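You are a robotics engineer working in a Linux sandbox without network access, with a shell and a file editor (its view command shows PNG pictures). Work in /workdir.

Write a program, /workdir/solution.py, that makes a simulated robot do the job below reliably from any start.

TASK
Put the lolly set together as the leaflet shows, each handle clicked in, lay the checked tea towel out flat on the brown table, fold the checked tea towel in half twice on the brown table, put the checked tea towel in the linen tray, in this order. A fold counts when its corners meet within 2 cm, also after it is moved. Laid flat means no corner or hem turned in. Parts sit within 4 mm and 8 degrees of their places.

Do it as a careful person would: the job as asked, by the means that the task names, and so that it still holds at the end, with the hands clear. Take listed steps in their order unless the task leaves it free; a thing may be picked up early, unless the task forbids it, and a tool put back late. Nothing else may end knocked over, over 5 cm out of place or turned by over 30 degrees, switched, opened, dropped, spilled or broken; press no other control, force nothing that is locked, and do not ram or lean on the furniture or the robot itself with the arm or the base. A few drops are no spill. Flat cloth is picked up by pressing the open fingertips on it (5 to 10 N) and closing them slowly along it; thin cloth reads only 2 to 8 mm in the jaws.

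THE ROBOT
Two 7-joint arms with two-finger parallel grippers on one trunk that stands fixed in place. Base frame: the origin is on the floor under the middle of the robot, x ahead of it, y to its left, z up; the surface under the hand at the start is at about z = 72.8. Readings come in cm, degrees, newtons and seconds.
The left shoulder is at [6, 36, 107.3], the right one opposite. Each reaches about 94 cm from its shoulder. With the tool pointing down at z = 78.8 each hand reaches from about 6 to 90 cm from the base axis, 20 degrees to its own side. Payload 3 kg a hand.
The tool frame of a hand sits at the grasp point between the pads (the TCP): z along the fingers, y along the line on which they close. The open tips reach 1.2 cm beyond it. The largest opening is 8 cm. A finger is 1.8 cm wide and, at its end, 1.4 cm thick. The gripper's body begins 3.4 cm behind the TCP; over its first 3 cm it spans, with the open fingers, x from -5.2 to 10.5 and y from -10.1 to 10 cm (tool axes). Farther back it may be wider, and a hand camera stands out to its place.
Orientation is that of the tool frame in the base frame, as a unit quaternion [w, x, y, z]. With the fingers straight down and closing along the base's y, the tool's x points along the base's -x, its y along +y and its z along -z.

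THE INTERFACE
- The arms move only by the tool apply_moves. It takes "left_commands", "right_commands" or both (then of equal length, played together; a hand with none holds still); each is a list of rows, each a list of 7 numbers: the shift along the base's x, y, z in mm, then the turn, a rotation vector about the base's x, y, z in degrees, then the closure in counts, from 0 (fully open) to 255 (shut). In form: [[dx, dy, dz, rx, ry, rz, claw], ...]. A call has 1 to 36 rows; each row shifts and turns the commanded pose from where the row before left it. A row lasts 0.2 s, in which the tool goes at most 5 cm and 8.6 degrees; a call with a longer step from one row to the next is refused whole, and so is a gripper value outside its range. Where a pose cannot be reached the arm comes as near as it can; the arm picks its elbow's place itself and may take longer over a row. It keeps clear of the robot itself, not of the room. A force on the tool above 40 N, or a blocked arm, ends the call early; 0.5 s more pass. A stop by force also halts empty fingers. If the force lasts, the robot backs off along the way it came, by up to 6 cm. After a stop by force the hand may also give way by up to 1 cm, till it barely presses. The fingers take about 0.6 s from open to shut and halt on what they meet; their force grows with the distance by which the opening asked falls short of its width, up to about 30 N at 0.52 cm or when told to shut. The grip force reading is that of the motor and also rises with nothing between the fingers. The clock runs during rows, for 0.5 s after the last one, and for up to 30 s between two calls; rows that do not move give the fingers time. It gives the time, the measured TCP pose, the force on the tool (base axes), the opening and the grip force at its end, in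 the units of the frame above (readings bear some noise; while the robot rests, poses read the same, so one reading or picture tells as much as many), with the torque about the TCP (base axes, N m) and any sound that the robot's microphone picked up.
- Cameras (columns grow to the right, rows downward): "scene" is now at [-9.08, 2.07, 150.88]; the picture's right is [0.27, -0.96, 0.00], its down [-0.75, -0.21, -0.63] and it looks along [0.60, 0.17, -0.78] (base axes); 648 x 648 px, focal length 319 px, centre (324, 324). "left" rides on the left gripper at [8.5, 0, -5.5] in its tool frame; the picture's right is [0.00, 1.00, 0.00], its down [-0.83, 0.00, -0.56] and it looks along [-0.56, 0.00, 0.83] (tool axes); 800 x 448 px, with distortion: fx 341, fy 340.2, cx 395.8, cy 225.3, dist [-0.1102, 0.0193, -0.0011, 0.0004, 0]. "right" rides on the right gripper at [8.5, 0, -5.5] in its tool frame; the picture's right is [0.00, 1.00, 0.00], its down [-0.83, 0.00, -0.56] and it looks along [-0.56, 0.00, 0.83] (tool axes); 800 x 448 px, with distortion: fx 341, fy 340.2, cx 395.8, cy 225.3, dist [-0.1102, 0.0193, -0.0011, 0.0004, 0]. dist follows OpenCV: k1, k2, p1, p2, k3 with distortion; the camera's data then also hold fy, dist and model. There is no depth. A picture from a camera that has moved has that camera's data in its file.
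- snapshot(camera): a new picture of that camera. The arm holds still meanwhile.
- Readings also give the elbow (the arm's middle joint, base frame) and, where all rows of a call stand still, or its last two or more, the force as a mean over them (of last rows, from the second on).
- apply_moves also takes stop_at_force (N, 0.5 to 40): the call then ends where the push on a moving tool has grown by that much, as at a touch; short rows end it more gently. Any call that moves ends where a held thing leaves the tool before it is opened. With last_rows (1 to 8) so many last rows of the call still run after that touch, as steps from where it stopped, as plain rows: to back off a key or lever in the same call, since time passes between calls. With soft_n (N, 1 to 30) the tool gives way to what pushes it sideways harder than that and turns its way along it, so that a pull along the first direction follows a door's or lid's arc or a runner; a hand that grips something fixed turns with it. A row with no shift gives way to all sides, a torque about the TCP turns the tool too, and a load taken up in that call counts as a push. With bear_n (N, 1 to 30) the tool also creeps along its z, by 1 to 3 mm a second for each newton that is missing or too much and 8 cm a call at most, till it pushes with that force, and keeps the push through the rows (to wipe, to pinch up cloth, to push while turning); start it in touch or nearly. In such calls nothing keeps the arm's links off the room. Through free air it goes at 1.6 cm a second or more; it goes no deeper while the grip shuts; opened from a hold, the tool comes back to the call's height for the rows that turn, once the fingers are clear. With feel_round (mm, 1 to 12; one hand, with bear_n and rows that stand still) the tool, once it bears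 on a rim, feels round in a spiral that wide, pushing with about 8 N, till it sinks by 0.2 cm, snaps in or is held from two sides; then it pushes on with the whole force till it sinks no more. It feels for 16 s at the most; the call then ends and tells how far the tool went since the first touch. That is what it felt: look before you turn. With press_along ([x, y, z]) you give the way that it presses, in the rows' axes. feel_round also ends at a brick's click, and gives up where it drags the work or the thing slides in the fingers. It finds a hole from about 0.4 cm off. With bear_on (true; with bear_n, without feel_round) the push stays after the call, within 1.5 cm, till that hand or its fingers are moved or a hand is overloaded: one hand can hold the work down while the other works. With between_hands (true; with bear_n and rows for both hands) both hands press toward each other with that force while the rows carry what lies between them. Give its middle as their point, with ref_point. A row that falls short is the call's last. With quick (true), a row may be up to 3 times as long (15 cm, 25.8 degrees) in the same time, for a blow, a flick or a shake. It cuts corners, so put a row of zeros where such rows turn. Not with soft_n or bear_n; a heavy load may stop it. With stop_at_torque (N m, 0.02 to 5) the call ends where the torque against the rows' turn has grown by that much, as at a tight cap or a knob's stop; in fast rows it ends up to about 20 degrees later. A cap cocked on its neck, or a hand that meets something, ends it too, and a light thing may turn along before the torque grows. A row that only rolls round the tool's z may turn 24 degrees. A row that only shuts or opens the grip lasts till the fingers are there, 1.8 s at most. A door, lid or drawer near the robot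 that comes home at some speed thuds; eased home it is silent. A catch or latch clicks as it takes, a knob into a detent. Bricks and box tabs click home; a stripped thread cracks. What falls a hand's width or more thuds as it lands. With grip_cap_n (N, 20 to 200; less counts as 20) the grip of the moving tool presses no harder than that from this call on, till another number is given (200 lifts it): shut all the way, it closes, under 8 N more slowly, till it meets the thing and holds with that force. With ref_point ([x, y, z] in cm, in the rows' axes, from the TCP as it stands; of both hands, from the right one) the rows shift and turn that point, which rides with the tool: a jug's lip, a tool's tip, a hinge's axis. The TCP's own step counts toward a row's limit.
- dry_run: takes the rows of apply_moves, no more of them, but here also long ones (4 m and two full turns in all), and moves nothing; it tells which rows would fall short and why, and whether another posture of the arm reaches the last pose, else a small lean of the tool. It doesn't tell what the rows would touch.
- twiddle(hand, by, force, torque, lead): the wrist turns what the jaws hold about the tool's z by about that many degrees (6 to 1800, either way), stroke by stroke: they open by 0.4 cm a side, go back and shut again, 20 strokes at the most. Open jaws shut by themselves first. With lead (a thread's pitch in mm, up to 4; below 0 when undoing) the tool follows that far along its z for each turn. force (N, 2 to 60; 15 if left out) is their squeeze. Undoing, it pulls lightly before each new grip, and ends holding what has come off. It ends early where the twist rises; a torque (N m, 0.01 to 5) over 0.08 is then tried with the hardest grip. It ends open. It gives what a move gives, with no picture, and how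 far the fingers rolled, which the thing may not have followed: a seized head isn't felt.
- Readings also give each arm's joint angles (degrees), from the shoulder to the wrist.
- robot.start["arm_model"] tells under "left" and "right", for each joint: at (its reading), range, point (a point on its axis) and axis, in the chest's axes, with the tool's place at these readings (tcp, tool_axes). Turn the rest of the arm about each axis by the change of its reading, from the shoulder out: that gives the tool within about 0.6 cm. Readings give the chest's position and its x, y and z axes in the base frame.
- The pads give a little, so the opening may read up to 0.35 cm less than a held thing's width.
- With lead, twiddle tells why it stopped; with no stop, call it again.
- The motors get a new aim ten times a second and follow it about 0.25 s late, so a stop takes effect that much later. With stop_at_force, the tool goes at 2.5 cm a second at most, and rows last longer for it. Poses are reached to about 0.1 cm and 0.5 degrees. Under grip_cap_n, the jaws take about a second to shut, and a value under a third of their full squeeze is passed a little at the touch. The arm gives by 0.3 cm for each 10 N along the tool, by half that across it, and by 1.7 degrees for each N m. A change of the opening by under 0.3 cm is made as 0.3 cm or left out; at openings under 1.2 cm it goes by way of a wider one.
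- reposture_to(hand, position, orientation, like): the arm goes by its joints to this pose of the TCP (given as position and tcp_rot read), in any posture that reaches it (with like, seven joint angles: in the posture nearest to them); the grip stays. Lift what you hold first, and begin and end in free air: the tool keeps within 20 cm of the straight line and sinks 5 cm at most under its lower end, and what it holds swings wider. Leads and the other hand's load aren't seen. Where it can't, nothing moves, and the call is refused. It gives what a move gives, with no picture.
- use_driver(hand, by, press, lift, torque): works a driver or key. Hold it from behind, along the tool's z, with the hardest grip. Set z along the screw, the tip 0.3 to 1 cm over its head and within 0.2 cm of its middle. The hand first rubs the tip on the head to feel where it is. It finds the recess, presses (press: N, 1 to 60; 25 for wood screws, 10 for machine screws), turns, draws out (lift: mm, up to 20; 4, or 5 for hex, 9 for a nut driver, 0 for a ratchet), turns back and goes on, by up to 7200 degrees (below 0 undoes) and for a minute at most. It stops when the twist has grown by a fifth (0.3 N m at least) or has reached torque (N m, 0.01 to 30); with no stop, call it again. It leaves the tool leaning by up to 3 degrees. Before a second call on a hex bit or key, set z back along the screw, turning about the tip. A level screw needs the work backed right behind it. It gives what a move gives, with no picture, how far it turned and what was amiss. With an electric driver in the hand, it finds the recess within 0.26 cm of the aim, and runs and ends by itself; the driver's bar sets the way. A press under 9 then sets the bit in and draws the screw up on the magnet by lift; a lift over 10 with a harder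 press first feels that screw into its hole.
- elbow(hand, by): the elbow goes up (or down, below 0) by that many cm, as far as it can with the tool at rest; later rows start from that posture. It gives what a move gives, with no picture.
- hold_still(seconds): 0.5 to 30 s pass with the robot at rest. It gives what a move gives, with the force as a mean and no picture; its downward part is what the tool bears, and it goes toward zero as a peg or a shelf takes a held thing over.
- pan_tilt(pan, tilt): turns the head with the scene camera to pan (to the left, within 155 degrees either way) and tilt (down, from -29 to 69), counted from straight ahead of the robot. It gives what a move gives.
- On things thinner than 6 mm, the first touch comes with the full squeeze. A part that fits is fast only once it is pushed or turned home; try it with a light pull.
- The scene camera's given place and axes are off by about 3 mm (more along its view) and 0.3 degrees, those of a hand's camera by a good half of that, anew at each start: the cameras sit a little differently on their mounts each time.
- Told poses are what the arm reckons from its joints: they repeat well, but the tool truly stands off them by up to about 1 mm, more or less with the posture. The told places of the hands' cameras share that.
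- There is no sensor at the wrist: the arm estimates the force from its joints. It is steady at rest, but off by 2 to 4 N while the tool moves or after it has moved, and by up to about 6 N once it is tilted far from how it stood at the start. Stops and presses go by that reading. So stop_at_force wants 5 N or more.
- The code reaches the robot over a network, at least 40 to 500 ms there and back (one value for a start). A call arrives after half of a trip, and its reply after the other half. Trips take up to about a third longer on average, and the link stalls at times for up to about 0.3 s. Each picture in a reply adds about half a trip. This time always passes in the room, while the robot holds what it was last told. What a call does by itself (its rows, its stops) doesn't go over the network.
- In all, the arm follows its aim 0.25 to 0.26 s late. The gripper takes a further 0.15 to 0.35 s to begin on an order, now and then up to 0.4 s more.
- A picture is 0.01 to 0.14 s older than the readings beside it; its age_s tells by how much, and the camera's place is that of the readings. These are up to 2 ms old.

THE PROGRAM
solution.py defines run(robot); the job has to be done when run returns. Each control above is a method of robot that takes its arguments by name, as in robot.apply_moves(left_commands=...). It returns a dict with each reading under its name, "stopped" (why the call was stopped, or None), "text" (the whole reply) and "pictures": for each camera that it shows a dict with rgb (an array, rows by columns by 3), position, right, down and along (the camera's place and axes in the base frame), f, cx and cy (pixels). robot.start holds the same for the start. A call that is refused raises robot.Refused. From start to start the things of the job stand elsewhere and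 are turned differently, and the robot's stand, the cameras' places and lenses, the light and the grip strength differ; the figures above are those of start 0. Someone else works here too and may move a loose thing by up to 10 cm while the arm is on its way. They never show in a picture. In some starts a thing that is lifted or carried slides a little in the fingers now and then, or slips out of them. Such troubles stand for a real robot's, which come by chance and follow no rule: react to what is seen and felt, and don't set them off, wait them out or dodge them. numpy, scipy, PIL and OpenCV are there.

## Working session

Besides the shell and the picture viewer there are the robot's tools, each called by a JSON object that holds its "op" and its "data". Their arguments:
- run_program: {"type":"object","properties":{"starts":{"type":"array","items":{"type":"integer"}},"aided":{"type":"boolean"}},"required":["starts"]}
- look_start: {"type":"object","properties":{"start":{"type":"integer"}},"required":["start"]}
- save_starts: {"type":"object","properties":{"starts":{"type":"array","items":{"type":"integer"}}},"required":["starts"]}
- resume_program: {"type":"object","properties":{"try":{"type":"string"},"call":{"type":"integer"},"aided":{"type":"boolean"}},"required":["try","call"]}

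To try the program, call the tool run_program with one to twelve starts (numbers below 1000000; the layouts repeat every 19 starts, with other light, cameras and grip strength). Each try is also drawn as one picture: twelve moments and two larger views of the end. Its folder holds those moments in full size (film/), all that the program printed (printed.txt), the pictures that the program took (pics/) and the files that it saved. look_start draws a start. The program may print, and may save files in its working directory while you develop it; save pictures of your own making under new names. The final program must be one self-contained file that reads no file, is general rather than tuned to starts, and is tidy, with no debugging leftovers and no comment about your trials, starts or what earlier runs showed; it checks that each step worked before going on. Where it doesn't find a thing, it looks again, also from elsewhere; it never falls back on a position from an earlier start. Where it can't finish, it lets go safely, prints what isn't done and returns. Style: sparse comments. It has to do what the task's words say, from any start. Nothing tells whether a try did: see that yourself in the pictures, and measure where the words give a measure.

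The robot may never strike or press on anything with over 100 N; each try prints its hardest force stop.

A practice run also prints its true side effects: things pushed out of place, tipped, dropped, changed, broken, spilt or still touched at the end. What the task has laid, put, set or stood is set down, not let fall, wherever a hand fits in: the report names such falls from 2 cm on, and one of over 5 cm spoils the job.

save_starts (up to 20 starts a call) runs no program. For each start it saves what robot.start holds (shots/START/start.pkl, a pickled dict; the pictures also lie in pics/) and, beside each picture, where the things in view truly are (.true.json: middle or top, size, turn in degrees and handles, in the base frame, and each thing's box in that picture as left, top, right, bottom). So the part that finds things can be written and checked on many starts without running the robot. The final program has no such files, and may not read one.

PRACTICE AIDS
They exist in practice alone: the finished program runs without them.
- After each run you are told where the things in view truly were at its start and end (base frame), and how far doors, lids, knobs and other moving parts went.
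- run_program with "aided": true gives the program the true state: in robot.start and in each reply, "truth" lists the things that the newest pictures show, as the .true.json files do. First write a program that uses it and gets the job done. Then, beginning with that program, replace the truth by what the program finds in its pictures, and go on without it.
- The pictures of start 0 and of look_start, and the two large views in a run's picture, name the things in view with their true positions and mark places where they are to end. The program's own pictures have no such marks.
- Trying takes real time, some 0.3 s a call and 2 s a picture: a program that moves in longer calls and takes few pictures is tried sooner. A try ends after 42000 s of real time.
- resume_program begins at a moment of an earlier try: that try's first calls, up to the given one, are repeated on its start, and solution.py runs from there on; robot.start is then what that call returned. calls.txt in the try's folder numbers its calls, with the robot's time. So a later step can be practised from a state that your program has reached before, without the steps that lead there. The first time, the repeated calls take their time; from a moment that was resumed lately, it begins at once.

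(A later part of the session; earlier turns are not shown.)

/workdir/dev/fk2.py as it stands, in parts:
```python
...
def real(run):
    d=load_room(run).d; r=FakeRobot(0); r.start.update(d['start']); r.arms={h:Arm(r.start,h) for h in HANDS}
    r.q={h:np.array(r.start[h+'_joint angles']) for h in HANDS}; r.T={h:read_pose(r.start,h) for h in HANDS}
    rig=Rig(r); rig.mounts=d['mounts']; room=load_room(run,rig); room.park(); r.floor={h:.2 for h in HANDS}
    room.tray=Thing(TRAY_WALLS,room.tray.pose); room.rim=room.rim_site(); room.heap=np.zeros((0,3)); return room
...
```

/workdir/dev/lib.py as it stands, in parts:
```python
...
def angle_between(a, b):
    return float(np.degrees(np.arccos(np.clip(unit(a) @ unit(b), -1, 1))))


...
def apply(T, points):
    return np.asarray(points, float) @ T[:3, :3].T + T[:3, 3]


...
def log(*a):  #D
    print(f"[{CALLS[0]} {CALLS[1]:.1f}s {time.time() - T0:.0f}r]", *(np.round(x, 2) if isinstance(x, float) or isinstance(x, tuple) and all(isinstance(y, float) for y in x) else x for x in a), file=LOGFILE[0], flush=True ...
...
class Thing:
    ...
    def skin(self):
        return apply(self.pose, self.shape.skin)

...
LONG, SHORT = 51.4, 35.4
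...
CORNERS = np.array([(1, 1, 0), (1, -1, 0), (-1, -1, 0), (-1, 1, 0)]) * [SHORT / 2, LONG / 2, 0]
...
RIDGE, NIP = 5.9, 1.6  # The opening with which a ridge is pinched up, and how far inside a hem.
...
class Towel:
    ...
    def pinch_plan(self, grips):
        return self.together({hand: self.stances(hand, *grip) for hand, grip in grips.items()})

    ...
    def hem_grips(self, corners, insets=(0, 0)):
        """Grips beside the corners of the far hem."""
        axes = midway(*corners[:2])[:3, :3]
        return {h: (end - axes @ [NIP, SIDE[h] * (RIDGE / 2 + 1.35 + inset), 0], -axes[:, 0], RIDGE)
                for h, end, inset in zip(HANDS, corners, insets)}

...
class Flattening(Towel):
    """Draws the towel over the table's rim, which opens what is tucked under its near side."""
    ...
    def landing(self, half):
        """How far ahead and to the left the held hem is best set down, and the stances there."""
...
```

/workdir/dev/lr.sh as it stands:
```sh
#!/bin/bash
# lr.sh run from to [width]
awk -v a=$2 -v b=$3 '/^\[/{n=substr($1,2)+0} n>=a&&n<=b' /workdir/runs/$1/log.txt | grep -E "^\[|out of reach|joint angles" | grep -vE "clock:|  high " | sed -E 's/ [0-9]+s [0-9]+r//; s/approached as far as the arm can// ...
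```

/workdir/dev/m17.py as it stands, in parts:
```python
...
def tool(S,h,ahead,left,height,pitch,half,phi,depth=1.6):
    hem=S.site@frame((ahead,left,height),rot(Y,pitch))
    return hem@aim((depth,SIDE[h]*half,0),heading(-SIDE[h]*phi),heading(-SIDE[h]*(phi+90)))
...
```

```bash
cd /workdir; cat src/05_rig.py; sed -n 1,83p src/12_models.py
```

```text
class Rig:
    """The robot, driven by absolute poses."""

    def __init__(self, robot):
        self.robot = robot
        self.state, self.table, self.clicked = robot.start, None, False
        self.arms = {h: Arm(robot.start, h) for h in HANDS}
        self.asked = {h: OPEN for h in HANDS}
        self.mounts = {h: inverse(self.pose(h)) @ self.shoot(h).told for h in HANDS}
        self.mount_errors = {h: np.eye(4) for h in HANDS}

    def pose(self, hand):
        return read_pose(self.state, hand)

    def place(self, hand):
        return np.array(self.state[hand + "_position"], float)

    def opening(self, hand):
        return float(self.state[hand + "_gripper_width"])

    def force(self, hand):
        return np.array(self.state[hand + "_wrist_force"], float)

    def joints(self, hand):
        return np.array(self.state[hand + "_joint angles"], float)

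    def shoot(self, camera):
        return Picture(self.robot.snapshot(camera=camera)["pictures"][camera], camera)

    def look(self, camera):
        picture = self.shoot(camera)
        picture.table = self.table
        if camera in HANDS:
            picture.tool, picture.opening = picture.told @ inverse(self.mounts[camera]), self.opening(camera)
            picture.pose = picture.told @ self.mount_errors[camera]
        return picture

    def row(self, hand, shift=(0, 0, 0), turn=(0, 0, 0)):
        claw = float(np.clip(255 * (1 - self.asked[hand] / OPEN), 0, 255))
        return [*(10.0 * float(s) for s in shift), *map(float, turn), claw]

    def send(self, rows, **options):
        self.state = self.robot.apply_moves(**{h + "_commands": r for h, r in rows.items()}, **options)
        self.clicked |= bool(re.search("^heard.*(snap|click)", self.state["text"], re.MULTILINE))
        return self.state["stopped"]

    def play(self, tracks, widths=None, **options):
        """Runs through one pose a row for each hand, and one opening if given; returns why it stopped early, or None."""
        count = len(next(iter(tracks.values())))
        for first in range(0, count, 36):
            rows = {}
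            for hand, track in tracks.items():
                now, rows[hand] = self.pose(hand), []
                for k, goal in enumerate(track[first:first + 36], first):
                    shift, turn = goal[:3, 3] - now[:3, 3], rotvec(goal[:3, :3] @ now[:3, :3].T)
                    share = 1 / max(1, norm(shift) / 4.95, norm(turn) / 8.55)
                    self.asked[hand] = widths[k] if widths else self.asked[hand]
                    rows[hand].append(self.row(hand, shift * share, turn * share))
                    now = blend(now, goal, share)
            stopped = self.send(rows, **options)
            if stopped or "out of reach" in self.state["text"]:
                return stopped
        return None

    def move_both(self, goals, speed=4.0, turn=8.0, settle=1, smooth=1, **options):
        """Straight moves through each hand's list of poses, in step with each other, averaged over `smooth` rows."""
        ways = {h: [self.pose(h)] + (g if isinstance(g, list) else [g]) for h, g in goals.items()}
        tracks = {h: [] for h in ways}
        for leg in range(len(next(iter(ways.values()))) - 1):
            spans = np.array([gap(way[leg], way[leg + 1]) for way in ways.values()])
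            count = max(1, int(np.ceil((spans / [speed, turn]).max())))
            for hand, way in ways.items():
                tracks[hand] += [blend(way[leg], way[leg + 1], (k + 1) / count) for k in range(count)]
        for hand, way in ways.items():
            track = np.array(way[:1] * (smooth - 1) + tracks[hand] + way[-1:] * (settle + smooth - 1))
            means = [track[k - smooth:k].mean(0) for k in range(smooth, len(track) + 1)]
            tracks[hand] = [aim(*mean[:3, [3, 2, 0]].T) for mean in means]
        return self.play(tracks, **options)

    def move(self, hand, goal, **options):
        return self.move_both({hand: goal}, **options)

    def probe(self, hand, goal, speed, force):
        """Moves toward the goal until something stops the hand twice at one place; tells whether it did."""
        for _ in range(6):
            before = self.place(hand)
            if not self.move(hand, goal, speed=speed, stop_at_force=force):
                return False
            if norm(self.place(hand) - before) < 0.15:
                break
            speed = min(speed, 0.16)
        return True

    def swing(self, ways, speed):
        """Follows each hand's poses, slowly where it sinks near the table, and ends in the posture of its last joints."""
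        steps = np.array([[(*gap(a, b), (a[2, 3] - b[2, 3]) * (b[2, 3] < TABLE_HEIGHT + 16)) for a, b in zip(poses, poses[1:])]
                          for poses, _ in ways.values()])
        rows = np.concatenate([[0], np.cumsum((steps / [speed, 8.2, 1.5]).max((0, 2)) + 1e-6)])
        marks = np.interp(np.linspace(0, rows[-1], int(rows[-1]) + 2)[1:-1], rows, np.arange(len(rows)))
        stopped = self.play({h: [blend(*poses[int(m):int(m) + 2], m % 1) for m in marks] + [poses[-1]] * 2
                             for h, (poses, _) in ways.items()})
        for hand, (poses, joints) in () if stopped else ways.items():
            self.take_posture(hand, poses[-1], joints[-1])
        return stopped

    def take_posture(self, hand, goal, joints, floor=20.0):
        """Takes a posture in steps so small that the tool hardly stirs, or else with a swing that stays over the floor."""
        arm, now = self.arms[hand], self.joints(hand)
        if self.is_at(hand, goal):
            if np.abs(joints - now).max() < 18:
                return
            for count in (2, 3, 5, 9):
                steps, slack = arm.solve([goal] * count, np.linspace(now, joints, count), 6)
                strays = [gap(arm.tool_at(between), goal) for between in (steps[1:] + steps[:-1]) / 2]
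                if slack[1:].min() >= 0 and np.less(strays, (0.8, 4)).all():
                    for step in steps[1:]:
                        self.reposture(hand, goal, step)
                    log("  posture", hand, count - 1, *(q.round().astype(int) for q in (now, self.joints(hand) - joints)), np.round(gap(self.pose(hand), goal), 1))  #D
                    return
        shares = np.linspace(0, 1, 5)
        way = arm.path(now, joints, self.pose(hand), goal, shares)
        if min(pose[2, 3] for pose in way) > TABLE_HEIGHT + floor:
            for pose, share in zip(way[1:], shares[1:]):
                self.reposture(hand, pose, now + share * (joints - now))
            log("  SWUNG", hand, *(q.round().astype(int) for q in (now, self.joints(hand), joints)))  #D

    def relax(self, hands):
        """Undoes the drift of the elbows."""
        for hand in hands:
            self.take_posture(hand, self.pose(hand), self.arms[hand].solve(self.pose(hand), self.joints(hand))[0][0], np.inf)

    def unwind(self, hands, floor=20.0):
        """Brings the arms back to the plain postures for their poses."""
        for hand in hands:
            (joints,), (slack,) = self.arms[hand].solve(self.pose(hand))
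            if slack > 0:
                self.take_posture(hand, self.pose(hand), joints, floor)

    def is_at(self, hand, goal, within=0.5):
        shift, turn = gap(self.pose(hand), goal)
        return shift < within and turn < 6 * within

    def break_out(self, hand, goal, floor):
        """Frees an arm whose joints are at their ends by turning them straight to the plain posture at a goal."""
        self.take_posture(hand, goal, self.arms[hand].solve(goal)[0][0], floor)

    def reposture(self, hand, goal, joints):
        x, y, z, w = Rotation.from_matrix(goal[:3, :3]).as_quat().tolist()
        try:
            self.state = self.robot.reposture_to(hand=hand, position=goal[:3, 3].tolist(),
                                                 orientation=[w, x, y, z], like=joints.tolist())
        except self.robot.Refused:
            if not self.is_at(hand, goal):
                raise Failure(f"the {hand} arm finds no way to its goal") from None

    def grip(self, hands, width, wait=1, **options):
        hands = [hands] if isinstance(hands, str) else list(hands)
        for hand in hands:
            self.asked[hand] = width
        self.send({h: [self.row(h)] * (1 + wait) for h in hands}, **options)
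        return self.opening(hands[0])

    def rest(self, seconds=0.5):
        self.state = self.robot.hold_still(seconds=seconds)

    def turn_head(self, pan, tilt):
        self.state = self.robot.pan_tilt(pan=float(pan), tilt=float(tilt))


def rounded(wx, wy, cut, *heights):
    return Hull([(i * (wx / 2 - a), j * (wy / 2 - cut + a), z)
                 for i in (-1, 1) for j in (-1, 1) for a in (0, cut) for z in heights])


# The parts have z up as they sit in the finished set, and x across their thin side.
MOULD = Shape("mould", "pale",
              [taper((0, 1.4, 3.1), (1.6, 2.0, 4.0), (6.4, 2.0, 4.0)), taper((6.4, 2.7, 4.7), (7.2, 2.7, 4.7))],
              [rot(Y, 180), rot(Y, 86), rot(X, 86), np.eye(3)])
HANDLE = Shape("handle", "orange",
               [taper((0, 0.28, 0.5), (0.4, 0.28, 1.0), (4.4, 0.28, 1.0)),
                taper((4.38, 1.15, 3.1), (4.68, 1.45, 3.4), (5.1, 1.45, 3.4)),
                taper((5.1, 2.66, 4.64), (5.38, 2.66, 4.64)), rounded(0.86, 2.18, 0.18, 5.38, 8.5)],
               [rot(Y, 106), rot(Y, 77), rot(X, 111), rot(X, 68)])
FUNNEL = Shape("funnel", "green",
               [turned((0, 0.78), (0.4, 1.1), (2.5, 1.1)), turned((2.45, 1.65), (4.42, 4.32), (5.4, 4.32))],
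               [rot(Y, 180), rot(Y, 69), rot(Y, 90)])
STAND = Shape("stand", "blue", [box((-8.2, -3.6, 0), (8.2, 3.6, 4.2)), box((-1.4, 3.6, 0), (1.4, 6.8, 4.2))], grain=0.9)
BLOCK = Shape("block", "wood", [taper((0, 16.4, 5.2), (3.0, 16.4, 5.2))], grain=0.9)
TRAY = Shape("tray", "wood", [rounded(31.0, 23.0, 1.0, 0, 3.5)], grain=1.5)
TRAY_WALLS = Shape("tray", "wood", [box((s * 14.9, -11.5, 0), (s * 15.5, 11.5, 3.5)) for s in (-1, 1)]
                   + [box((-15.5, s * 10.9, 0), (15.5, s * 11.5, 3.5)) for s in (-1, 1)], grain=1.0)
LEAFLET = Shape("leaflet", "pale", [Hull([(x, y, z) for x, z in ((-9.65, 0), (9.65, 0), (5.3, 26.4)) for y in (-21, 21)])], grain=2.0)
TABLE = Shape("table", "brown", [box((0, -64, -3), (70, 64, 0))], grain=30.0)
PLATE = Shape("plate", "black", [box((-15, -52, 70), (16.5, 52, 74))], grain=30.0)
LONG, SHORT = 51.4, 35.4
DIAGONAL = float(np.hypot(LONG, SHORT))
CORNERS = np.array([(1, 1, 0), (1, -1, 0), (-1, -1, 0), (-1, 1, 0)]) * [SHORT / 2, LONG / 2, 0]
SHEET = Shape("towel", "cloth", [taper((0, SHORT, LONG), (2, SHORT, LONG))], grain=2.0)
LANE = Shape("half", "cloth", [box((0, -LONG / 4, 0), (SHORT, LONG / 4, 2))], grain=2.0)
PACKET = Shape("quarter", "cloth", [box((0, -LONG / 4, 0), (SHORT / 2, LONG / 4, 2))], grain=2.0)
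TABLE_HEIGHT = 72.8
HALF = np.sign(CORNERS) * [LONG / 4, SHORT / 2, 0] + (2.5 - LONG / 4) * X
HALF_DROP = 23.5
RIDGE, NIP = 5.9, 1.6  # The opening with which a ridge is pinched up, and how far inside a hem.
TRAY_FLOOR = 0.6
JAW_ROOM = 0.7

SEATS = ([(MOULD, frame((x, 0, 0.8))) for x in (-5.6, 0, 5.6)]
         + [(HANDLE, frame((x, 0, 2.95))) for x in (-5.6, 0, 5.6)]
         + [(FUNNEL, frame((0, 5.4, 1.65)))])
DEPTHS = {MOULD: 3.4, HANDLE: 5.05, FUNNEL: 2.55}

PAD = Shape("pad", "black", [Hull([(s * x, y, z) for s in (-1, 1) for y in (0.0, 1.02)
                                   for x, z in ((0.8, -0.56), (0.8, 0.95), (0.7, 1.14), (0.52, 1.22))])])
FINGER = Shape("finger", "pale",
               [box((-0.88, 0, -0.58), (0.88, 1.42, TIP)),
                Hull([(s * x, y, z) for s in (-1, 1) for x, y, z in (
                    (0.9, 0.9, -0.5), (0.9, 1.6, -0.5), (1.05, 2.65, -2.5), (1.05, 1.5, -4.0), (1.05, 2.65, -4.0))])])
GRIPPER = Shape("gripper", "pale",
                [taper((-3.4, 3.9, 20.0), (-5.0, 4.2, 20.5), (-10.0, 4.8, 20.2)),
                 box((-5.2, -1.8, -7.6), (-2.0, 1.8, -4.5)),
                 Hull([(x, y, z) for y in (-1.1, 1.1) for x, z in ((7.6, -6.1), (9.35, -4.9), (10.6, -6.7), (8.8, -7.9))]),
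                 Hull([(x, y, z + dz) for y in (-0.5, 0.5) for dz in (-0.6, 0.6) for x, z in ((2, -8.8), (8.5, -6.7))]),
                 rounded(9.2, 9.2, 2.7, -10.0, -28.0)], grain=1.0)
BALL = Shape("ball", "pale", [turned(*((ARM_RADIUS * np.sin(a), 2.1 * ARM_RADIUS * np.cos(a)) for a in (-1.2, -0.4, 0.4, 1.2)))],
             grain=9.0)


def fingers(tool, opening, shape=FINGER):
    return [Thing(shape, tool @ frame(R=rot(Z, turn)) @ frame(opening / 2 * Y)) for turn in (0, 180)]


def hand_parts(tool, opening):
    return fingers(tool, opening) + [Thing(GRIPPER, tool)]


def clearance(parts, points, enough=3.0):
    """Distance between solids and a cloud of points, up to `enough`."""
    for part in parts:
        local = apply(inverse(part.pose), points)
        for hull in part.shape.hulls:
            reach = max(enough, 0.0)
            near = ((local > hull.corners.min(0) - reach) & (local < hull.corners.max(0) + reach)).all(1)
            if near.any():
                enough = min(enough, float(hull.distance(local[near]).min()))
    return enough


def skin_of(things):
    return np.vstack([t.skin for t in things])
```

```bash
cd /workdir; python3 dev/sm.py 117 | cut -c1-230; cat dev/sm.py; cat dev/par.sh; cat dev/m27.py
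```

```text
start58 855r h45 h55 s57 t49 t49 c482 [.3 .4 .2 1.4 .2 8.7 2.4 11.4] I t41 c517 [.2 .5 .3 .7 .2 .4 .4 .3] c553 FOLD1[-.1 .2 .0 .5 .5] 0.8 1.1 c598 PACKET[18.3 18.1 26.2] 1.2 c614 FOLD2 1.4 c655 PACKET[16.8 16.4 26.4] 1.2 c668 SUCC
    h28 h49 s57 t49 c774 !a corner of T is not where it should 3155r
    h48 h59 s57 t49 t49 c897 [.8 .6 1.0 .2 .0 7.3 .8 8.4] I t41 c932 [.3 .4 .4 .4 .1 .1 .3 .1] c968 FOLD1[-.1 .3 -.2 .3 .2] 0.7 0.8 c1013 PACKET[18.2 18.2 26.2] 1.1 c1029 FOLD2 1.3 c1070 PACKET[16.6 16.2 26.3] 1.0 c1083 SUCCESS 0.
   
start60 406r c305 !the funnel does not sit in its place 774r
    c343 !the funnel is not to be seen in the  879r
    c365 !a funnel is not where it was 940r
    c387 !a funnel is not where it was 1036r
    c412 !a funnel is not where it was 1127r
    c436 !a funnel is not where it was 1212r
    c466 !no funnel is within reach 1276r
    c491 !a funnel is not where it was 1358r
    c530 !the funnel is not to be seen in the  1436r
    c555 !a funnel is not where it was 1493r
    h55 h50 s56 t49 c762 !a corner of T is not where it should 2526r
    h43 h61 s57 t49 t49 c891 [-.0 .8 1.3 1.3 .8 7.4 .7 9.6] I t41 c925 [.3 .1 .2 .3 .1 .0 .3 .1] c956 FOLD1[.2 1.9 -.0 1.5 .3] 2.2 2.9 c957 !the first fold is askew 3731r
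    h56 s57 t49 t49 c1053 [-.1 .1 .6 .1 .4 9.1 .3 8.0] I t41 c1088 [.1 .2 .4 -.1 .4 .1 .3 .2] c1119 FOLD1[.3 2.3 -.1 1.3 1.1] 2.4 1.9 c1120 !the first fold is askew 4817r
    h37
start61 818r h44 h58 s57 t49 t49 c446 [.3 .5 .3 -.1 .1 8.4 .8 10.6] I t41 c479 [.2 .4 .4 .1 .1 .2 .1 .2] c514 FOLD1[-.0 .1 -.1 .5 .6] 0.5 0.5 c561 PACKET[18.1 18.4 26.5] 0.8 c580 FOLD2 0.7 c621 PACKET[17.0 16.6 26.4] 0.8 c633 SUCC
    h26 h50 s57 t49 c734 !a corner of T is not where it should 3300r
    h61 s58 t49 t49 c835 [.1 .0 .7 .7 .4 11.3 .3 8.3] I t39 c871 [.4 .2 .2 .1 1.3 2.4 .2 .4] c880 !T does not come to lie flat 4234r
    h52 h55 s57 t49
start63 1295r h42 h61 s57 t49 t49 c672 [-.0 .5 .6 .4 .6 10.8 .6 12.0] I t41 c708 [.1 .3 .4 .2 .1 .2 .2 .4] c741 FOLD1[.1 .8 -.5 .3 .7] 0.9 1.5 c787 PACKET[19.1 18.4 26.1] 1.8 c806 FOLD2 1.7 c846 PACKET[17.1 16.7 26.3] 2.2 c859 SUC
    h24 h25 c925 !T is not in the left hand 3536r
    h28 REFUSED h32 h41 h54 s57 t49 t49 c1083 [-.1 .6 -.2 .2 .0 8.9 1.6 10.6] I t41 c1120
start64 1062r h46 h54 s57 t49 t49 c477 [-.0 -.0 .4 -.2 .4 8.2 .1 9.4] I t41 c513 [.2 .2 .3 .0 .0 .1 .2 .1] c546 FOLD1[-.6 .5 -.1 .4 .3] 0.8 0.7 c592 PACKET[18.2 18.4 26.6] 1.0 c609 FOLD2 1.0 c647 PACKET[16.9 16.9 26.4] 1.1 c658 SU
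    h59 s57 t49 t49 c755 [.2 .3 .8 .7 .2 10.8 .4 10.3] I t41 c792 [.4 .5 .1 .1 1.0 3.2 .0 .4] I t41 c828 [.3 .4 .1 .0 .9 2.3 .3 .1] c835 !T does not come to lie flat 3697r
    h52 s57 t49 c889 !T is not in the right hand 4114r
    h56 s57 t49 t49 c992 [.1 .9 -.3 1.0 .2 8.5 2.7 16.2] I MISSED c1017 [.2 1.4 .2 1.4 .7 8.4 2.8 13.9] c1027 !T does not come to lie flat 4947r
   
start65 880r h59 s57 t48 t49 c442 [.4 -.0 .4 -.1 .0 9.9 .2 11.1] I t41 c478 [.1 .2 .3 -.0 .2 .2 .1 .2] c510 FOLD1[.2 1.4 -.1 .3 .9] 0.7 2.2 c511 !the first fold is askew 1968r
    h56 s57 t49 t46 t49 c643 [.5 1.1 1.1 .7 .7 9.2 .2 10.2] I t41 c679 [.4 .7 .3 .2 .5 .0 1.0 .4] c711 FOLD1[-.5 .4 1.8 .4 .3] 1.9 5.7 c712 !the first fold is askew 3167r
    h30 h38 h61 s57 t48 t49 c847 [.8 -.1 1.0 .3 .0 12.3 .0 13.9] I t41 c883 [1.8 .5 1.1 -.0 .0 .4 .1 .1] c892 !T does not come to lie flat 4443r
    h61 h54 s58 t43
start68 1451r h52 s57 t49 t49 c702 [1.4 .2 -.1 .5 .2 8.8 .7 8.0] I t41 c737 [.6 .1 .2 .3 1.1 2.8 .2 .1] I t41 c772 [.5 .2 .2 .2 1.7 5.5 .4 .6] c781 !T does not come to lie flat 2468r
    h44 h59 s57 t49 t49 c902 [.0 1.2 .5 .5 .2 11.3 .1 14.8] I t41 c938 [-.0 .3 .2 .8 1.0 2.6 .1 .2] I t41 c973 [-.1 .2 .1 .6 1.6 4.0 .0 .4] c982 !T does not come to lie flat 3572r
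    h58 s57 t49 t49 c1077 [-.0 .6 .4 -.1 .2 12.6 .2 11.4] I t41 c1112 [.3 .1 .1 .4 2.9 2.7 .3 .1] c1121 !T does not come to lie flat 4448r
    h57 s57 t46
start69 1188r h45 h61 s57 t49 t49 c497 [-.2 -.1 1.0 .9 .2 10.0 1.3 9.2] I t41 c533 [-.0 .2 .3 .3 .5 .5 .4 .4] c565 FOLD1[.3 1.1 -.1 .6 .5] 1.1 1.0 c612 PACKET[18.2 17.9 26.6] 1.8 c628 FOLD2 2.8 c665 PACKET[17.2 16.9 26.4] 1.9 c678
    h24 SHORT h21 h34 h32 h37 h30 h35 h34 h42 c856 !T does not come open 4540r
    h28 h42
start72 1165r h56 h50 s57 t49 t49 c599 [.2 -.0 .5 .9 .4 8.3 .5 16.3] I t39 c635 [.2 .5 .1 .3 .4 .2 .1 1.0] c670 FOLD1[-.4 .4 -.2 .3 .4] 0.7 0.7 c717 PACKET[18.6 18.9 26.2] 1.2 c735 FOLD2 1.3 c775 PACKET[17.4 16.2 26.3] 1.0 c786 SU
    h27 c808 !a corner of T is not where it should 2894r
    h60 h40 h50 s57 t49 t47 t49 c983 [.4 .1 .7 1.0 .0 10.5 .1 11.2] I t41 c1020 [.2 .6 .1 .0 .3 .0 .1 .7] c1056 FOLD1[-1.0 1.0 -.1 .5 .2] 1.1 1.6 c1098 !a corner of T is not where it should 4691r
    h50 s54 h61
start73 403r c227 !a handle has to be put down where th 510r
    c299 !the funnel has slid too far in the r 744r
    c328 !the funnel is not to be seen in the  879r
    c358 !the funnel is not to be seen in the  1035r
    h46 h55 s57 t49 t49 c566 [-.1 .2 .5 .3 .4 9.3 .0 10.5] I t40 c598 [.2 .2 .4 .3 .1 .5 .5 .1] c634 FOLD1[-.2 .8 -.1 .3 .4] 0.9 1.2 c681 PACKET[18.1 18.7 26.3] 0.9 c698 FOLD2 1.1 c738 PACKET[17.0 16.5 26.1] 2.1 c750 SUCCESS 1.9 2
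    h24 h34 h32 h36 h51 s57 t46 t49 c923 [.1 .7 1.7 .9 .2 9.0 .6 10.4] I t41 c956 [.6 .3 .2 -.1 .1 .9 .4 .0] c989 FOLD1[.5 1.3 .1 .7 .6] 1.5 2.8
start74 1071r h39 h55 s57 t47 t49 c563 [.3 .1 .8 .2 .1 8.2 .3 12.1] I t41 c600 [.3 .5 .2 .3 1.1 .2 .4 .1] c632 FOLD1[.3 .3 -.0 .2 .3] 0.5 1.4 c677 PACKET[18.3 18.4 26.5] 1.3 c695 FOLD2 1.7 c743 PACKET[16.5 16.6 26.2] 1.5 c755 SUCC
    h22 h22 h22 h24 h48 c864 !T is not in the right hand 3926r
    h52 s57 t42 t40 t46
start75 1071r h54 s57 t49 t49 c483 [-.0 .1 .2 1.1 .3 10.4 .1 9.9] I t41 c519 [.6 .2 .0 .0 .5 .1 .2 .2] c551 FOLD1[.0 .3 .3 .2 .2] 0.5 0.7 c597 PACKET[18.4 18.1 26.4] 1.3 c614 FOLD2 1.3 c655 PACKET[16.0 16.6 26.4] 1.0 c667 SUCCESS 
    h28 h21 h24 h46 s57 t49 c795 !a corner of T is not where it should 3969r
    h54 s57 t49 t49 c910 [-.0 .1 -.1 .9 .1 8.8 .2 9.9] I t41 c949
# sm.py run-prefix [starts]: one compact line per cycle
import sys,re,glob
for d in sorted(glob.glob(f'/workdir/runs/{sys.argv[1]}_start*')):
    if sys.argv[2:] and d.split('start')[1] not in sys.argv[2:]: continue
    out=[]; on=False
    for l in open(d+'/log.txt'):
        m=re.match(r'\[(\d+) \S+ (\d+)r\]\s+(.*)',l)
        if not m: continue
        n,t,s=m.groups(); w=s.split()
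        r1=lambda x:' '.join(('%.1f'%float(v)).replace('0.','.',abs(float(v))<.95) for v in re.findall(r'-?\d+\.?\d*|inf',x))
        if w[0]=='ASSEMBLED' or w[0]=='felt': on or out.append(f'{t}r'); on=True
        if not on: continue
        if w[0]=='hang': out.append('h%.0f'%float(w[1]))
        elif w[0]=='stretch': out.append('s%.0f'%float(w[2]))
        elif w[0]=='taut': out.append('t%.0f'%float(w[1]))
        elif w[0]=='SHEET': out.append(f'c{n}')
        elif w[0]=='FLAWS': out.append('['+r1(s)+']')
        elif w[0]=='IRON': out.append('I')
        elif w[0] in('MISSED','NO','SHORT','SWUNG','REFUSED'): out.append(w[0])
        elif w[0]=='TROUBLE': out.append(f'c{n} !'+re.split(r' -?\d',s[8:])[0].replace('the towel','T')[:36]+f' {t}r\n   ')
        elif w[0] in('FOLD1','FOLD2','PACKET','SUCCESS'): out.append(f'c{n} '+w[0]+('['+r1(s[6:].split('|')[0])+']' if '|' in s else '')+' '+' '.join(re.findall(r'(?<=\d\d:)[\d.]+|(?<=max )[\d.]+',s))+(f' {t}r\n   ' if w[0]=='SUCCESS' else ''))
    print(d.split('_')[-1],*out)
#!/bin/bash
export OMP_NUM_THREADS=1; cd /workdir/dev
timeout 550 python3 $1 0 1 2 3 4 5 6 7 8 9 > /tmp/o1 2>&1 &
timeout 550 python3 $1 10 11 12 13 14 15 16 17 18 > /tmp/o2 2>&1; wait; cat /tmp/o1 /tmp/o2 | cut -c1-260
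from fk2 import *
import traceback
out=[]
def where(): return [f.name for f in traceback.extract_stack() if f.name in('take_lowest','stretch','show_flaps','hang','turn_over','lay_out','iron','take_corner','put_down','park','scoop','fold_once')][-1:]
def lg(*a):
    t=' '.join(map(str,a)).strip()
    if a[0]=='pinch': out.append(''.join(f'({l},{t})' for l,t in a[-2] if l or t%180) or '.')
    elif t.startswith('SHORT'): out.append('SHORT'+str(where())+(t[5:150] if os.environ.get('V') else ''))
    elif t.split()[0] in('PARK','NO','MISSED','SWUNG'): out.append(t[:5]+str(where()))
lib.log=lg; lib.true=lambda *a:None
if __name__=='__main__':
  for st in map(int,sys.argv[1:]):
    room=ready(st,eval(os.environ.get('SH','(0,0,0)'))); S=Spreading(room); F=Flattening(room); out.clear(); t0=time.time(); rig=room.rig; r0=rig.robot.rep
    c=apply(S.site,CORNERS+(S.near+SHORT/2)*X+.2*Z); I=inwards_of(c); rng=np.random.default_rng(st+int(os.environ.get('SEED',0))*100)
    o=O(); o.area=LONG*SHORT; o.corners=lambda b:[Corner(*x,90) for x in zip(c,I)]; o.points=c
    O.corner_like=lambda s,tip,inward,w:Corner(tip,rot(Z,rng.normal()*15)@inward,90)
    def hl(h): O.points=np.array([at_height(S.tips(h),room.z)+3*S.way(0,SIDE[h])]); return 59
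    S.hanging_length=hl; S.upper_flap=lambda o:HANDS[rng.integers(2)]
    def over(): S.turn_over(S.hang())
    try:
      for f in (lambda:S.unfold(o),over,lambda:S.lay_out(S.hang()),room.park,lambda:F.iron(c)): out.append('|'); f()
    except Failure as e: out.append(str(e)+str([f.name+str(f.lineno) for f in traceback.extract_tb(e.__traceback__)][2:]))
    print(st,round(S.near-S.edge,1),*out,'rep',rig.robot.rep-r0,round(time.time()-t0),flush=True)
```

```bash
cd /workdir/dev; cat v14.py; cat fk2.py | head -60; for a in "58 755 775" "60 745 763" "61 718 735" "75 778 796"; do set -- $a; echo == $1; ./lr.sh 117_start$1 $2 $3 200 | grep -v posture; done
```

```text
# v14.py W regex cams RUN[:i,j].. : the last picture of each camera up to the matching log line's call
from v3 import *
def by_call(r):
    calls=[int(l.split()[0].strip('.:')) for l in open(rundir(r)+'/calls.txt') if 'snapshot' in l]
    fs=sorted(glob.glob(rundir(r)+'/pics/*.png'),key=lambda f:int(os.path.basename(f).split('_')[0])); fs=[f for f in fs if not os.path.basename(f).startswith('000')]
    return dict(zip(calls[-len(fs):],fs))
if __name__=='__main__':
  ims=[]; W=int(sys.argv[1])
  for r in sys.argv[4:]:
    r,*sel=r.split(':'); num=by_call(r); room=load_room(r); room.hidden=lambda p:shadow(p,hiders(p),3)
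    L=[l for l in open(rundir(r)+'/log.txt') if re.search(sys.argv[2],l)]
    for l in [L[int(i)] for i in sel[0].split(',')] if sel else L:
        n=int(l.split()[0][1:])+int(os.environ.get('DN',0))
        for cam in sys.argv[3].split(','):
            k=max(k for k in num if k<=n and re.search(cam,num[k].split('/')[-1])); p=load(num[k]); p.table=room.table
            if os.environ.get('OUT'):
                try:
                    o=Outline(room,p); p.rgb=p.rgb.copy()
                    for q in p.project(o.points): cv2.circle(p.rgb,(int(q[0]),int(q[1])),1,(255,255,0),-1)
                    for q in p.project(o.hems): cv2.circle(p.rgb,(int(q[0]),int(q[1])),1,(255,0,0),-1)
                except Failure: pass
            if p.camera=='scene' and not os.environ.get('BOX'): im=top(p,room.towel_site()[:3,3],72,54,k=W/72,z=room.z+.2,yaw=bearing(room.table.pose[:3,0]))
            else: x,y,w,h=eval(os.environ.get('BOX','100,0,597,448')); im=cv2.resize(p.rgb[y:y+h,x:x+w,::-1],(W,W*h//w),interpolation=cv2.INTER_AREA)
            cv2.putText(im,r.split('start')[1]+' %d'%k+p.camera[0],(4,14),0,.45,(0,255,255)); ims.append(im)
  tile(ims,int(os.environ.get('COLS',4)))
from fake import *
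lib.LOGFILE[0]=open('/dev/null','w')
lib.tell=lib.true=lib.errs=lambda *a:None; lib.PAR={}
class O:
    def __init__(s,*a): pass
    def corner_like(s,tip,inward,w): return Corner(tip,inward,90)
    def span(s,c,d): return c.tip+d*c.inward,5
    def square(s,t,i): return t
    def reach(s,t,i): return 0
lib.Outline=O
def pr(s,h,g,*a): s.move(h,g); return False
Rig.probe=pr
lib.locate_tray=lambda room:room.park()
def take(s,hand,part,grasp,joints):
    s.room.travel({hand:backed(s.pick_pose(part,grasp),10)},{hand:joints}); s.rig.move(hand,s.pick_pose(part,grasp)); s.room.carried[hand]=part.shape,inverse(part.pose)@s.rig.pose(hand)
Assembly.take=take
def ready(st,shift=(0,0,0)):
    room=fake_room(st); room.loose=[]; rig=room.rig; rig.robot.floor={h:.2 for h in HANDS}
    for t in [room.table]+room.things(): t.pose=shifted(t.pose,np.array(shift,float))
    A=Assembly(room); room.seated={k:Thing(s,A.seat(k)) for k,(s,_) in enumerate(SEATS)}
    for _ in range(3):
        if not A.make_room(): break
        room.park()
    room.tray=Thing(TRAY_WALLS,room.tray.pose); room.rim=room.rim_site(); room.heap=np.zeros((0,3))
    return room
def real(run):
    d=load_room(run).d; r=FakeRobot(0); r.start.update(d['start']); r.arms={h:Arm(r.start,h) for h in HANDS}
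    r.q={h:np.array(r.start[h+'_joint angles']) for h in HANDS}; r.T={h:read_pose(r.start,h) for h in HANDS}
    rig=Rig(r); rig.mounts=d['mounts']; room=load_room(run,rig); room.park(); r.floor={h:.2 for h in HANDS}
    room.tray=Thing(TRAY_WALLS,room.tray.pose); room.rim=room.rim_site(); room.heap=np.zeros((0,3)); return room
FakeRobot.dry_run=lambda s,**k:dict(text='every row is in reach')
O.bound=lambda s,t,*w:t
== 58
[755 1710.7s 3058r]    taut 48.94 [0.5 1.4 0.9 0.6 0.2 0.6 1.1 0.9 0.3]
[763 1734.2s 3109r] OVER -17.0,16.9,-0.0 12.8,24.0,0.2 3.4,-24.5,-0.0 2.0,-10.0,1.1 0.5 tcp
[765 1736.7s 3111r] corner left [-16.73  16.73] -37 angle 95 off 9.4 | -17.0,16.9,-0.0 12.8,24.0,0.2 3.4,-24.5,-0.0 2.0,-10.0,1.1 0.5 tcp
[771 1758.8s 3145r] pinch left w [6.6] touch [-0.01] lean [(0, 0)] [0.26]
[774 1761.6s 3155r] TROUBLE a corner of the towel is not where it should be -16.1,16.4,1.3 11.9,24.1,0.2 3.4,-24.5,-0.0 2.0,-10.0,1.1 0.47 tcp [-15.2  15.9   0.6]
== 60
[745 1748.3s 2470r]    SPIKE stopped in row 14 (left hand): the force on the tool passed its limit at 40 N (t
[747 1751.0s 2476r] pinch left w [6.6] touch [-0.03] lean [(0, 0)] [0.0]
[751 1755.8s 2484r] corner left [-16.37  20.05] -34 angle 102 off 0.5 | 12.7,-25.4,0.6 -3.6,-29.2,0.3 -16.3,20.3,1.0 18.5,23.6,0.1 0.74 tcp
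[756 1768.0s 2495r]    SPIKE stopped in row 7 (left hand): the force on the tool passed its limit at 40 N (th
[758 1775.1s 2510r] pinch left w [8.] touch [-0.02] lean [(0, 0)] [0.31]
[762 1781.2s 2526r] TROUBLE a corner of the towel is not where it should be 12.5,-25.4,0.5 -4.2,-28.9,0.3 -14.2,18.4,3.0 17.6,23.8,0.1 0.72 tcp [-14.8  18.8   0.8]
== 61
[722 1700.8s 3255r] OVER -17.6,18.0,0.8 12.8,24.7,1.1 -0.9,-23.5,0.3 2.8,-12.3,1.8 0.53 tcp
[724 1703.6s 3258r] corner left [-17.46  17.72] -39 angle 96 off 8.1 | -17.6,18.0,0.8 12.8,24.7,1.1 -0.9,-23.5,0.3 2.8,-12.3,1.8 0.53 tcp
[729 1714.7s 3274r]    SPIKE stopped in row 4 (left hand): the force on the tool passed its limit at 40 N (th
[731 1718.2s 3286r] pinch left w [6.2] touch [0.06] lean [(0, 0)] [0.26]
[734 1721.1s 3300r] TROUBLE a corner of the towel is not where it should be -17.0,17.3,2.2 11.5,25.0,1.1 -1.0,-23.5,0.3 2.8,-12.3,1.8 0.5 tcp [-16.1  16.7   0.8]
== 75
[784 1997.9s 3920r] OVER 1.0,-13.6,0.4 1.1,-23.1,0.6 10.5,25.3,1.0 -16.0,14.4,0.1 0.45 tcp
[786 2001.2s 3923r] corner left [-15.76  14.38] -29 angle 96 off 12.1 | 1.0,-13.6,0.4 1.1,-23.1,0.6 10.5,25.3,1.0 -16.0,14.4,0.1 0.45 tcp
[792 2020.6s 3955r] pinch left w [6.4] touch [0.07] lean [(0, 0)] [0.17]
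[795 2023.5s 3969r] TROUBLE a corner of the towel is not where it should be 0.9,-13.6,0.4 1.1,-23.1,0.6 10.5,25.3,1.0 -14.0,13.6,0.7 0.44 tcp [-14.3  13.7   0.7]
```

```bash
cd /workdir/dev; grep -c . /dev/null; for s in 58 60 61 63 64 65 68 69 72 73 74 75; do echo $s; grep "\] OVER" ../runs/117_start$s/log.txt | cut -c1-140; done; BOX=130,200,400,300 python3 v14.py 400 "\] OVER" scene 117_start58:0,1 117_start60:0,1 117_start61:0,1 117_start75:0,1
```

```text
0
58
[447 951.6s 1470r] OVER -17.9,26.4,-0.0 15.4,23.7,1.9 13.0,-26.3,1.6 -19.2,-25.1,-0.0 0.96 tcp
[763 1734.2s 3109r] OVER -17.0,16.9,-0.0 12.8,24.0,0.2 3.4,-24.5,-0.0 2.0,-10.0,1.1 0.5 tcp
[858 1997.2s 3832r] OVER -17.4,26.1,-0.0 12.7,25.5,0.2 11.3,-25.1,1.5 -15.5,-25.6,-0.0 0.86 tcp
60
[738 1728.5s 2445r] OVER 12.7,-25.4,0.6 -3.6,-29.2,0.3 -16.7,20.6,0.7 18.6,23.6,0.1 0.74 tcp
[845 2022.5s 3109r] OVER 15.3,23.9,4.1 -17.0,25.3,0.5 -18.1,-26.2,0.1 12.1,-24.7,0.3 0.87 tcp
[1018 2505.7s 4206r] OVER -16.8,26.9,0.8 18.0,24.3,1.1 14.7,-24.6,2.2 -17.9,-24.6,0.1 0.96 tcp
61
[412 917.5s 1522r] OVER -17.1,20.8,1.1 12.0,24.5,2.7 9.5,-24.6,0.1 -4.6,-28.9,0.1 0.75 tcp
[722 1700.8s 3255r] OVER -17.6,18.0,0.8 12.8,24.7,1.1 -0.9,-23.5,0.3 2.8,-12.3,1.8 0.53 tcp
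[800 1908.5s 3830r] OVER -18.6,25.1,0.5 16.4,25.5,0.4 17.6,-25.0,1.6 -16.6,-26.6,0.1 0.98 tcp
63
[636 1376.5s 1924r] OVER -15.8,25.0,0.1 13.3,25.2,0.2 11.0,-25.3,0.1 -13.1,-26.7,0.1 0.84 tcp
[1046 2482.8s 4643r] OVER 18.3,24.7,1.3 -15.3,25.3,0.1 -17.2,-25.7,0.2 15.5,-23.7,2.5 0.95 tcp
64
[440 952.4s 1648r] OVER -20.6,24.8,0.4 15.1,24.9,0.1 17.2,-23.6,1.7 -16.6,-26.8,0.0 0.96 tcp
[720 1635.9s 3094r] OVER -11.3,-28.0,0.0 10.3,-23.9,0.4 17.7,25.6,0.5 -16.5,23.1,1.1 0.86 tcp
[956 2273.2s 4654r] OVER -16.1,-26.4,0.0 13.5,-24.1,0.2 12.3,25.8,0.0 -15.6,25.1,1.6 0.87 tcp
65
[405 988.8s 1396r] OVER -14.0,28.2,0.0 16.7,22.8,0.0 17.8,-22.7,1.5 -16.5,-23.3,0.5 0.92 tcp
[573 1489.5s 2424r] OVER 15.9,-25.4,0.4 -17.2,-22.3,2.0 -15.0,28.1,0.5 20.0,24.0,0.0 0.96 tcp
[605 1574.9s 2595r] OVER -13.3,-29.0,0.4 21.0,-23.6,1.5 18.6,23.5,0.0 -16.1,22.4,0.0 0.97 tcp
[812 2164.0s 4027r] OVER 17.5,-23.6,2.0 -15.1,-23.3,0.0 -14.8,27.5,0.7 17.8,23.7,2.5 0.93 tcp
68
[666 1468.2s 1897r] OVER -9.2,29.4,0.1 16.5,24.8,0.2 20.0,-23.7,2.8 -14.5,-21.9,0.1 0.89 tcp
[865 1987.3s 2989r] OVER -6.4,-29.5,0.1 13.5,-21.3,0.9 15.2,24.8,0.4 -12.0,20.7,2.4 0.81 tcp
[1042 2463.7s 4045r] OVER 20.1,23.9,0.2 -11.7,24.2,0.1 -13.8,-26.8,0.9 18.7,-23.9,1.9 0.89 tcp
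[1180 2832.4s 4874r] OVER -10.2,-27.0,0.5 20.5,-22.7,1.4 24.6,21.3,0.4 -1.8,21.3,2.3 0.78 tcp
69
[461 1040.4s 1834r] OVER 16.3,-24.0,3.0 -16.6,-24.6,0.5 -16.6,27.0,0.0 12.9,25.5,0.3 0.87 tcp
72
[565 1164.4s 1744r] OVER -18.3,25.3,0.3 11.4,24.2,0.6 16.7,-23.4,1.8 -15.9,-26.3,0.1 0.84 tcp
[915 2029.0s 3699r] OVER 11.9,-23.9,0.4 -17.8,-22.8,1.3 -16.3,28.4,0.1 11.6,26.6,0.5 0.89 tcp
[949 2106.4s 3906r] OVER -16.3,-25.7,0.1 14.6,-22.8,2.7 13.2,24.5,2.4 -13.6,25.5,0.6 0.83 tcp
73
[532 1257.4s 1958r] OVER -17.1,26.9,0.1 17.3,24.4,1.3 15.3,-25.9,0.6 -19.3,-24.7,0.1 0.98 tcp
[887 2166.0s 4150r] OVER -18.0,-20.2,1.3 12.3,-21.7,0.9 16.9,22.6,2.4 -15.9,23.7,1.4 0.88 tcp
74
[526 1107.2s 1676r] OVER -17.5,24.5,0.0 16.8,22.2,2.3 19.5,-22.9,1.3 -14.4,-27.2,0.0 0.93 tcp
[929 2159.3s 4498r] OVER -16.9,-20.0,0.0 16.5,-17.2,0.5 11.3,17.7,2.6 -8.2,20.1,1.1 0.7 tcp
[958 2239.5s 4724r] OVER 18.1,-19.5,0.3 -16.6,-17.8,1.7 -13.6,30.8,1.0 10.7,13.6,0.6 0.87 tcp
[1003 2351.4s 4945r] OVER -18.3,-23.4,0.3 16.5,-19.4,0.0 13.9,25.3,1.9 -15.6,27.9,0.7 0.93 tcp
75
[448 1044.5s 1602r] OVER -19.7,-25.7,0.1 15.5,-25.6,0.4 15.9,23.9,2.2 -17.6,25.8,0.1 0.96 tcp
[784 1997.9s 3920r] OVER 1.0,-13.6,0.4 1.1,-23.1,0.6 10.5,25.3,1.0 -16.0,14.4,0.1 0.45 tcp
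[865 2229.4s 4561r] OVER -17.6,-27.1,0.4 17.3,-24.9,0.1 14.1,23.4,2.3 -17.5,24.0,0.5 0.93 tcp
```

View /workdir/dev/a.png

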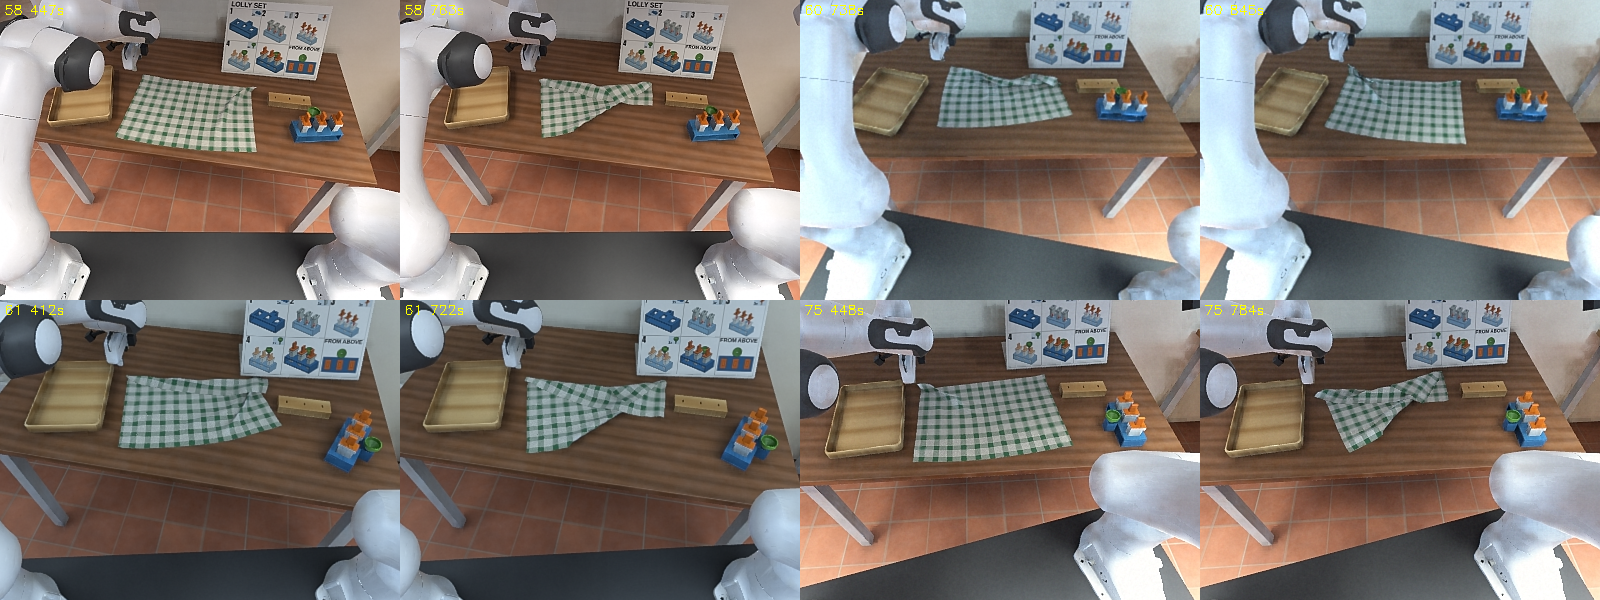

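```bash
cd /workdir/dev; cat > t27.py <<'E'
from fk2 import *
import re
for st in sys.argv[1:]:
    run='117_start'+st; room=real(run); F=Flattening(room)
    L=open(f'/workdir/runs/{run}/log.txt').read().split('\n'); out=[]
    for i,l in enumerate(L):
        if '] DOWN' in l:
            m=next((x for x in L[i:] if '] measured' in x),None)
            if not m: continue
            c=np.array([list(map(float,p.split(','))) for p in re.findall(r'-?[\d.]+,-?[\d.]+,-?[\d.]+',m.split('|')[1])])
            pts=apply(F.site,np.linspace(c,np.roll(c,1,0),20).reshape(-1,3))
            fr={t.shape.name[:3]:round(cKDTree(t.skin[t.skin[:,2]<room.z+2][:,:2]).query(pts[:,:2])[0].min(),1) for t in (room.leaflet,room.block,room.tray,room.stand)}
            out.append(f'{c.mean(0)[:2].round(1)} '+' '.join(f'{k}{v}' for k,v in fr.items() if v<5))
    F.held.update(left=180,right=180)
    g=F.hem_grips(apply(F.site,CORNERS+(F.near+SHORT/2+1.5)*X)); cost,plan=F.pinch_plan(g); F.held.update({h:s.turn for h,s in plan.items()})
    end,left,p=F.landing(20.5)
    print(st,int(st)%19,'edge %.1f near-edge %.1f'%(F.edge,F.near-F.edge),'plan centre %.1f %.1f'%(end+NIP-SHORT/2,left),[round(angle_between(s.tool[:3,2],-Z)) for s in p.values()],'|',' ; '.join(out),flush=True)
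E
export OMP_NUM_THREADS=1; python3 t27.py 58 60 61 63 64 65 > /tmp/o1 2>&1 & python3 t27.py 68 69 72 73 74 75 > /tmp/o2 2>&1; wait; cat /tmp/o1 /tmp/o2; grep -n "def make_room" -A32 ../src/22_lolly.py
```

```text
58 1 edge -23.5 near-edge 2.7 plan centre -3.1 0.0 [0, 0] | [-2.5 -1.2] blo3.7 ; [-2.7 -0.2] blo4.8 tra4.7
60 3 edge -25.0 near-edge 5.3 plan centre -2.0 0.0 [0, 12] | [-1.1  1.5] tra3.5 ; [-1.5  1.2] tra4.0
61 4 edge -24.5 near-edge 4.8 plan centre -2.0 0.0 [0, 0] | [-1.5  0.8] lea3.7 blo2.5 tra1.4 ; [-0.8 -2.5] lea3.9 blo0.4 tra4.0
63 6 edge -23.5 near-edge 3.8 plan centre -2.0 0.0 [0, 12] | [-1.  -1.9] blo2.4
64 7 edge -23.0 near-edge 3.3 plan centre -2.0 0.0 [12, 0] | [-1.  1.] tra4.1 ; [-0.6  0.5] tra4.9 ; [-1.   1.5] tra3.8
65 8 edge -21.0 near-edge 3.0 plan centre -0.3 0.0 [0, 0] | [0.2 1.2] lea3.6 tra2.8 ; [0.9 1.6] lea2.8 tra1.7 ; [ 0.6 -2.4] lea2.4 blo4.2
68 11 edge -19.0 near-edge 3.0 plan centre 0.2 1.5 [0, 24] | [1.8 1.5] lea0.5 blo2.8 tra2.2 ; [3.4 0.2] lea0.7 blo2.3 tra3.2 ; [2.5 1.6] lea0.5 blo2.6 tra0.8 ; [3.5 0.4] lea0.4 blo1.8 tra1.5 ; [2.4 0.2] lea0.6 blo2.5 tra4.3
69 12 edge -21.0 near-edge 3.0 plan centre -0.3 0.0 [24, 0] | [-1.8 -0.9] blo2.5
72 15 edge -24.0 near-edge 4.3 plan centre -2.0 0.0 [0, 0] | [-1.   1.9] lea3.6 blo4.3 tra1.0 ; [-1.2  1. ] lea3.9 blo3.9 tra2.4
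73 16 edge -24.0 near-edge 4.3 plan centre -2.0 0.0 [12, 0] | [-1.4 -2.4] lea4.4 blo0.2 tra4.0 ; [-1.  -0.8] lea4.1 blo2.0 tra3.6
74 17 edge -22.0 near-edge 3.0 plan centre -1.3 0.0 [0, 12] | [-0.6  0.9] lea4.8 blo4.1 tra1.8
75 18 edge -24.5 near-edge 2.0 plan centre -4.7 0.0 [0, 0] | [-2.5 -0.7] blo2.2 tra4.1
95:    def make_room(self):
96-        """Slides the finished set aside if it stands where the towel is to lie; tells whether it did."""
97-        room, rig, stand = self.room, self.rig, self.room.stand
98-        load = [stand, *room.seated.values()]
99-        sheet, lane = Thing(SHEET, room.towel_site(load)), Thing(LANE, room.rim_site(load))
100-        rim = stand.skin[np.abs(STAND.skin[:, 2] - 1) < 0.45]
101-        now = min(sheet.distance(rim).min(), lane.distance(rim).min() + 3)
102-        log("room", now)  #D
103-        if now > 9:
104-            return False
105-        others = [t for t in room.things() if t not in load]
106-        points, moves = skin_of(others), []
107-        for x, y, turn in itertools.product(range(-30, 21, 2), range(-40, 1, 2), (0, 12, -12, 24, -24)):
108-            pose = frame(stand.pose[:3, 3] + [x, y, 0], rot(Z, turn) @ stand.pose[:3, :3])
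109-            there = apply(pose @ inverse(stand.pose), rim)
110-            free = min(sheet.distance(there).min(), lane.distance(there).min() + 3, 12)
111-            if free > now + 2 and room.rim_distance(there).min() > 2.5:
112-                cost = np.hypot(x, y) + abs(turn) / 5 - 4 * free
113-                moves += [(cost, blend(stand.pose, pose, 0.5), pose), (cost + 3, shifted(pose, [-0.2 * x, -0.8 * y, 0]), pose)]
114-        plans = sorted((plan for g in SHIFTS[STAND] for plan in self.pick_plans("right", stand, [g])), key=lambda plan: plan[0])
115-        for _, bend, pose in sorted(moves, key=lambda move: move[0]):
116-            steps = [blend(a, b, share) @ inverse(stand.pose) for a, b in ((stand.pose, bend), (bend, pose))
117-                     for share in np.linspace(0.2, 1, 5)]
118-            if min(clearance(others, apply(step, rim)) for step in steps) < min(1.2, clearance(others, rim)):
119-                continue
120-            for plan in plans:
121-                tools = [step @ stand.pose @ plan[3].pose for step in steps]
122-                joints, slack = rig.arms["right"].solve(tools + [backed(tools[-1], 9)], plan[4])
123-                if slack.min() > 6 and all(min(clearance(hand_parts(t, OPEN), points), room.arm_room("right", q, points)) > 0.6
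124-                                           for t, q in zip(tools, joints)):
125-                    self.take(*plan[1:])
126-                    hold = room.carried.pop("right")[1]
127-                    log("slide stand", stand.middle, pose[:3, 3], gap(pose, stand.pose))  #D
```

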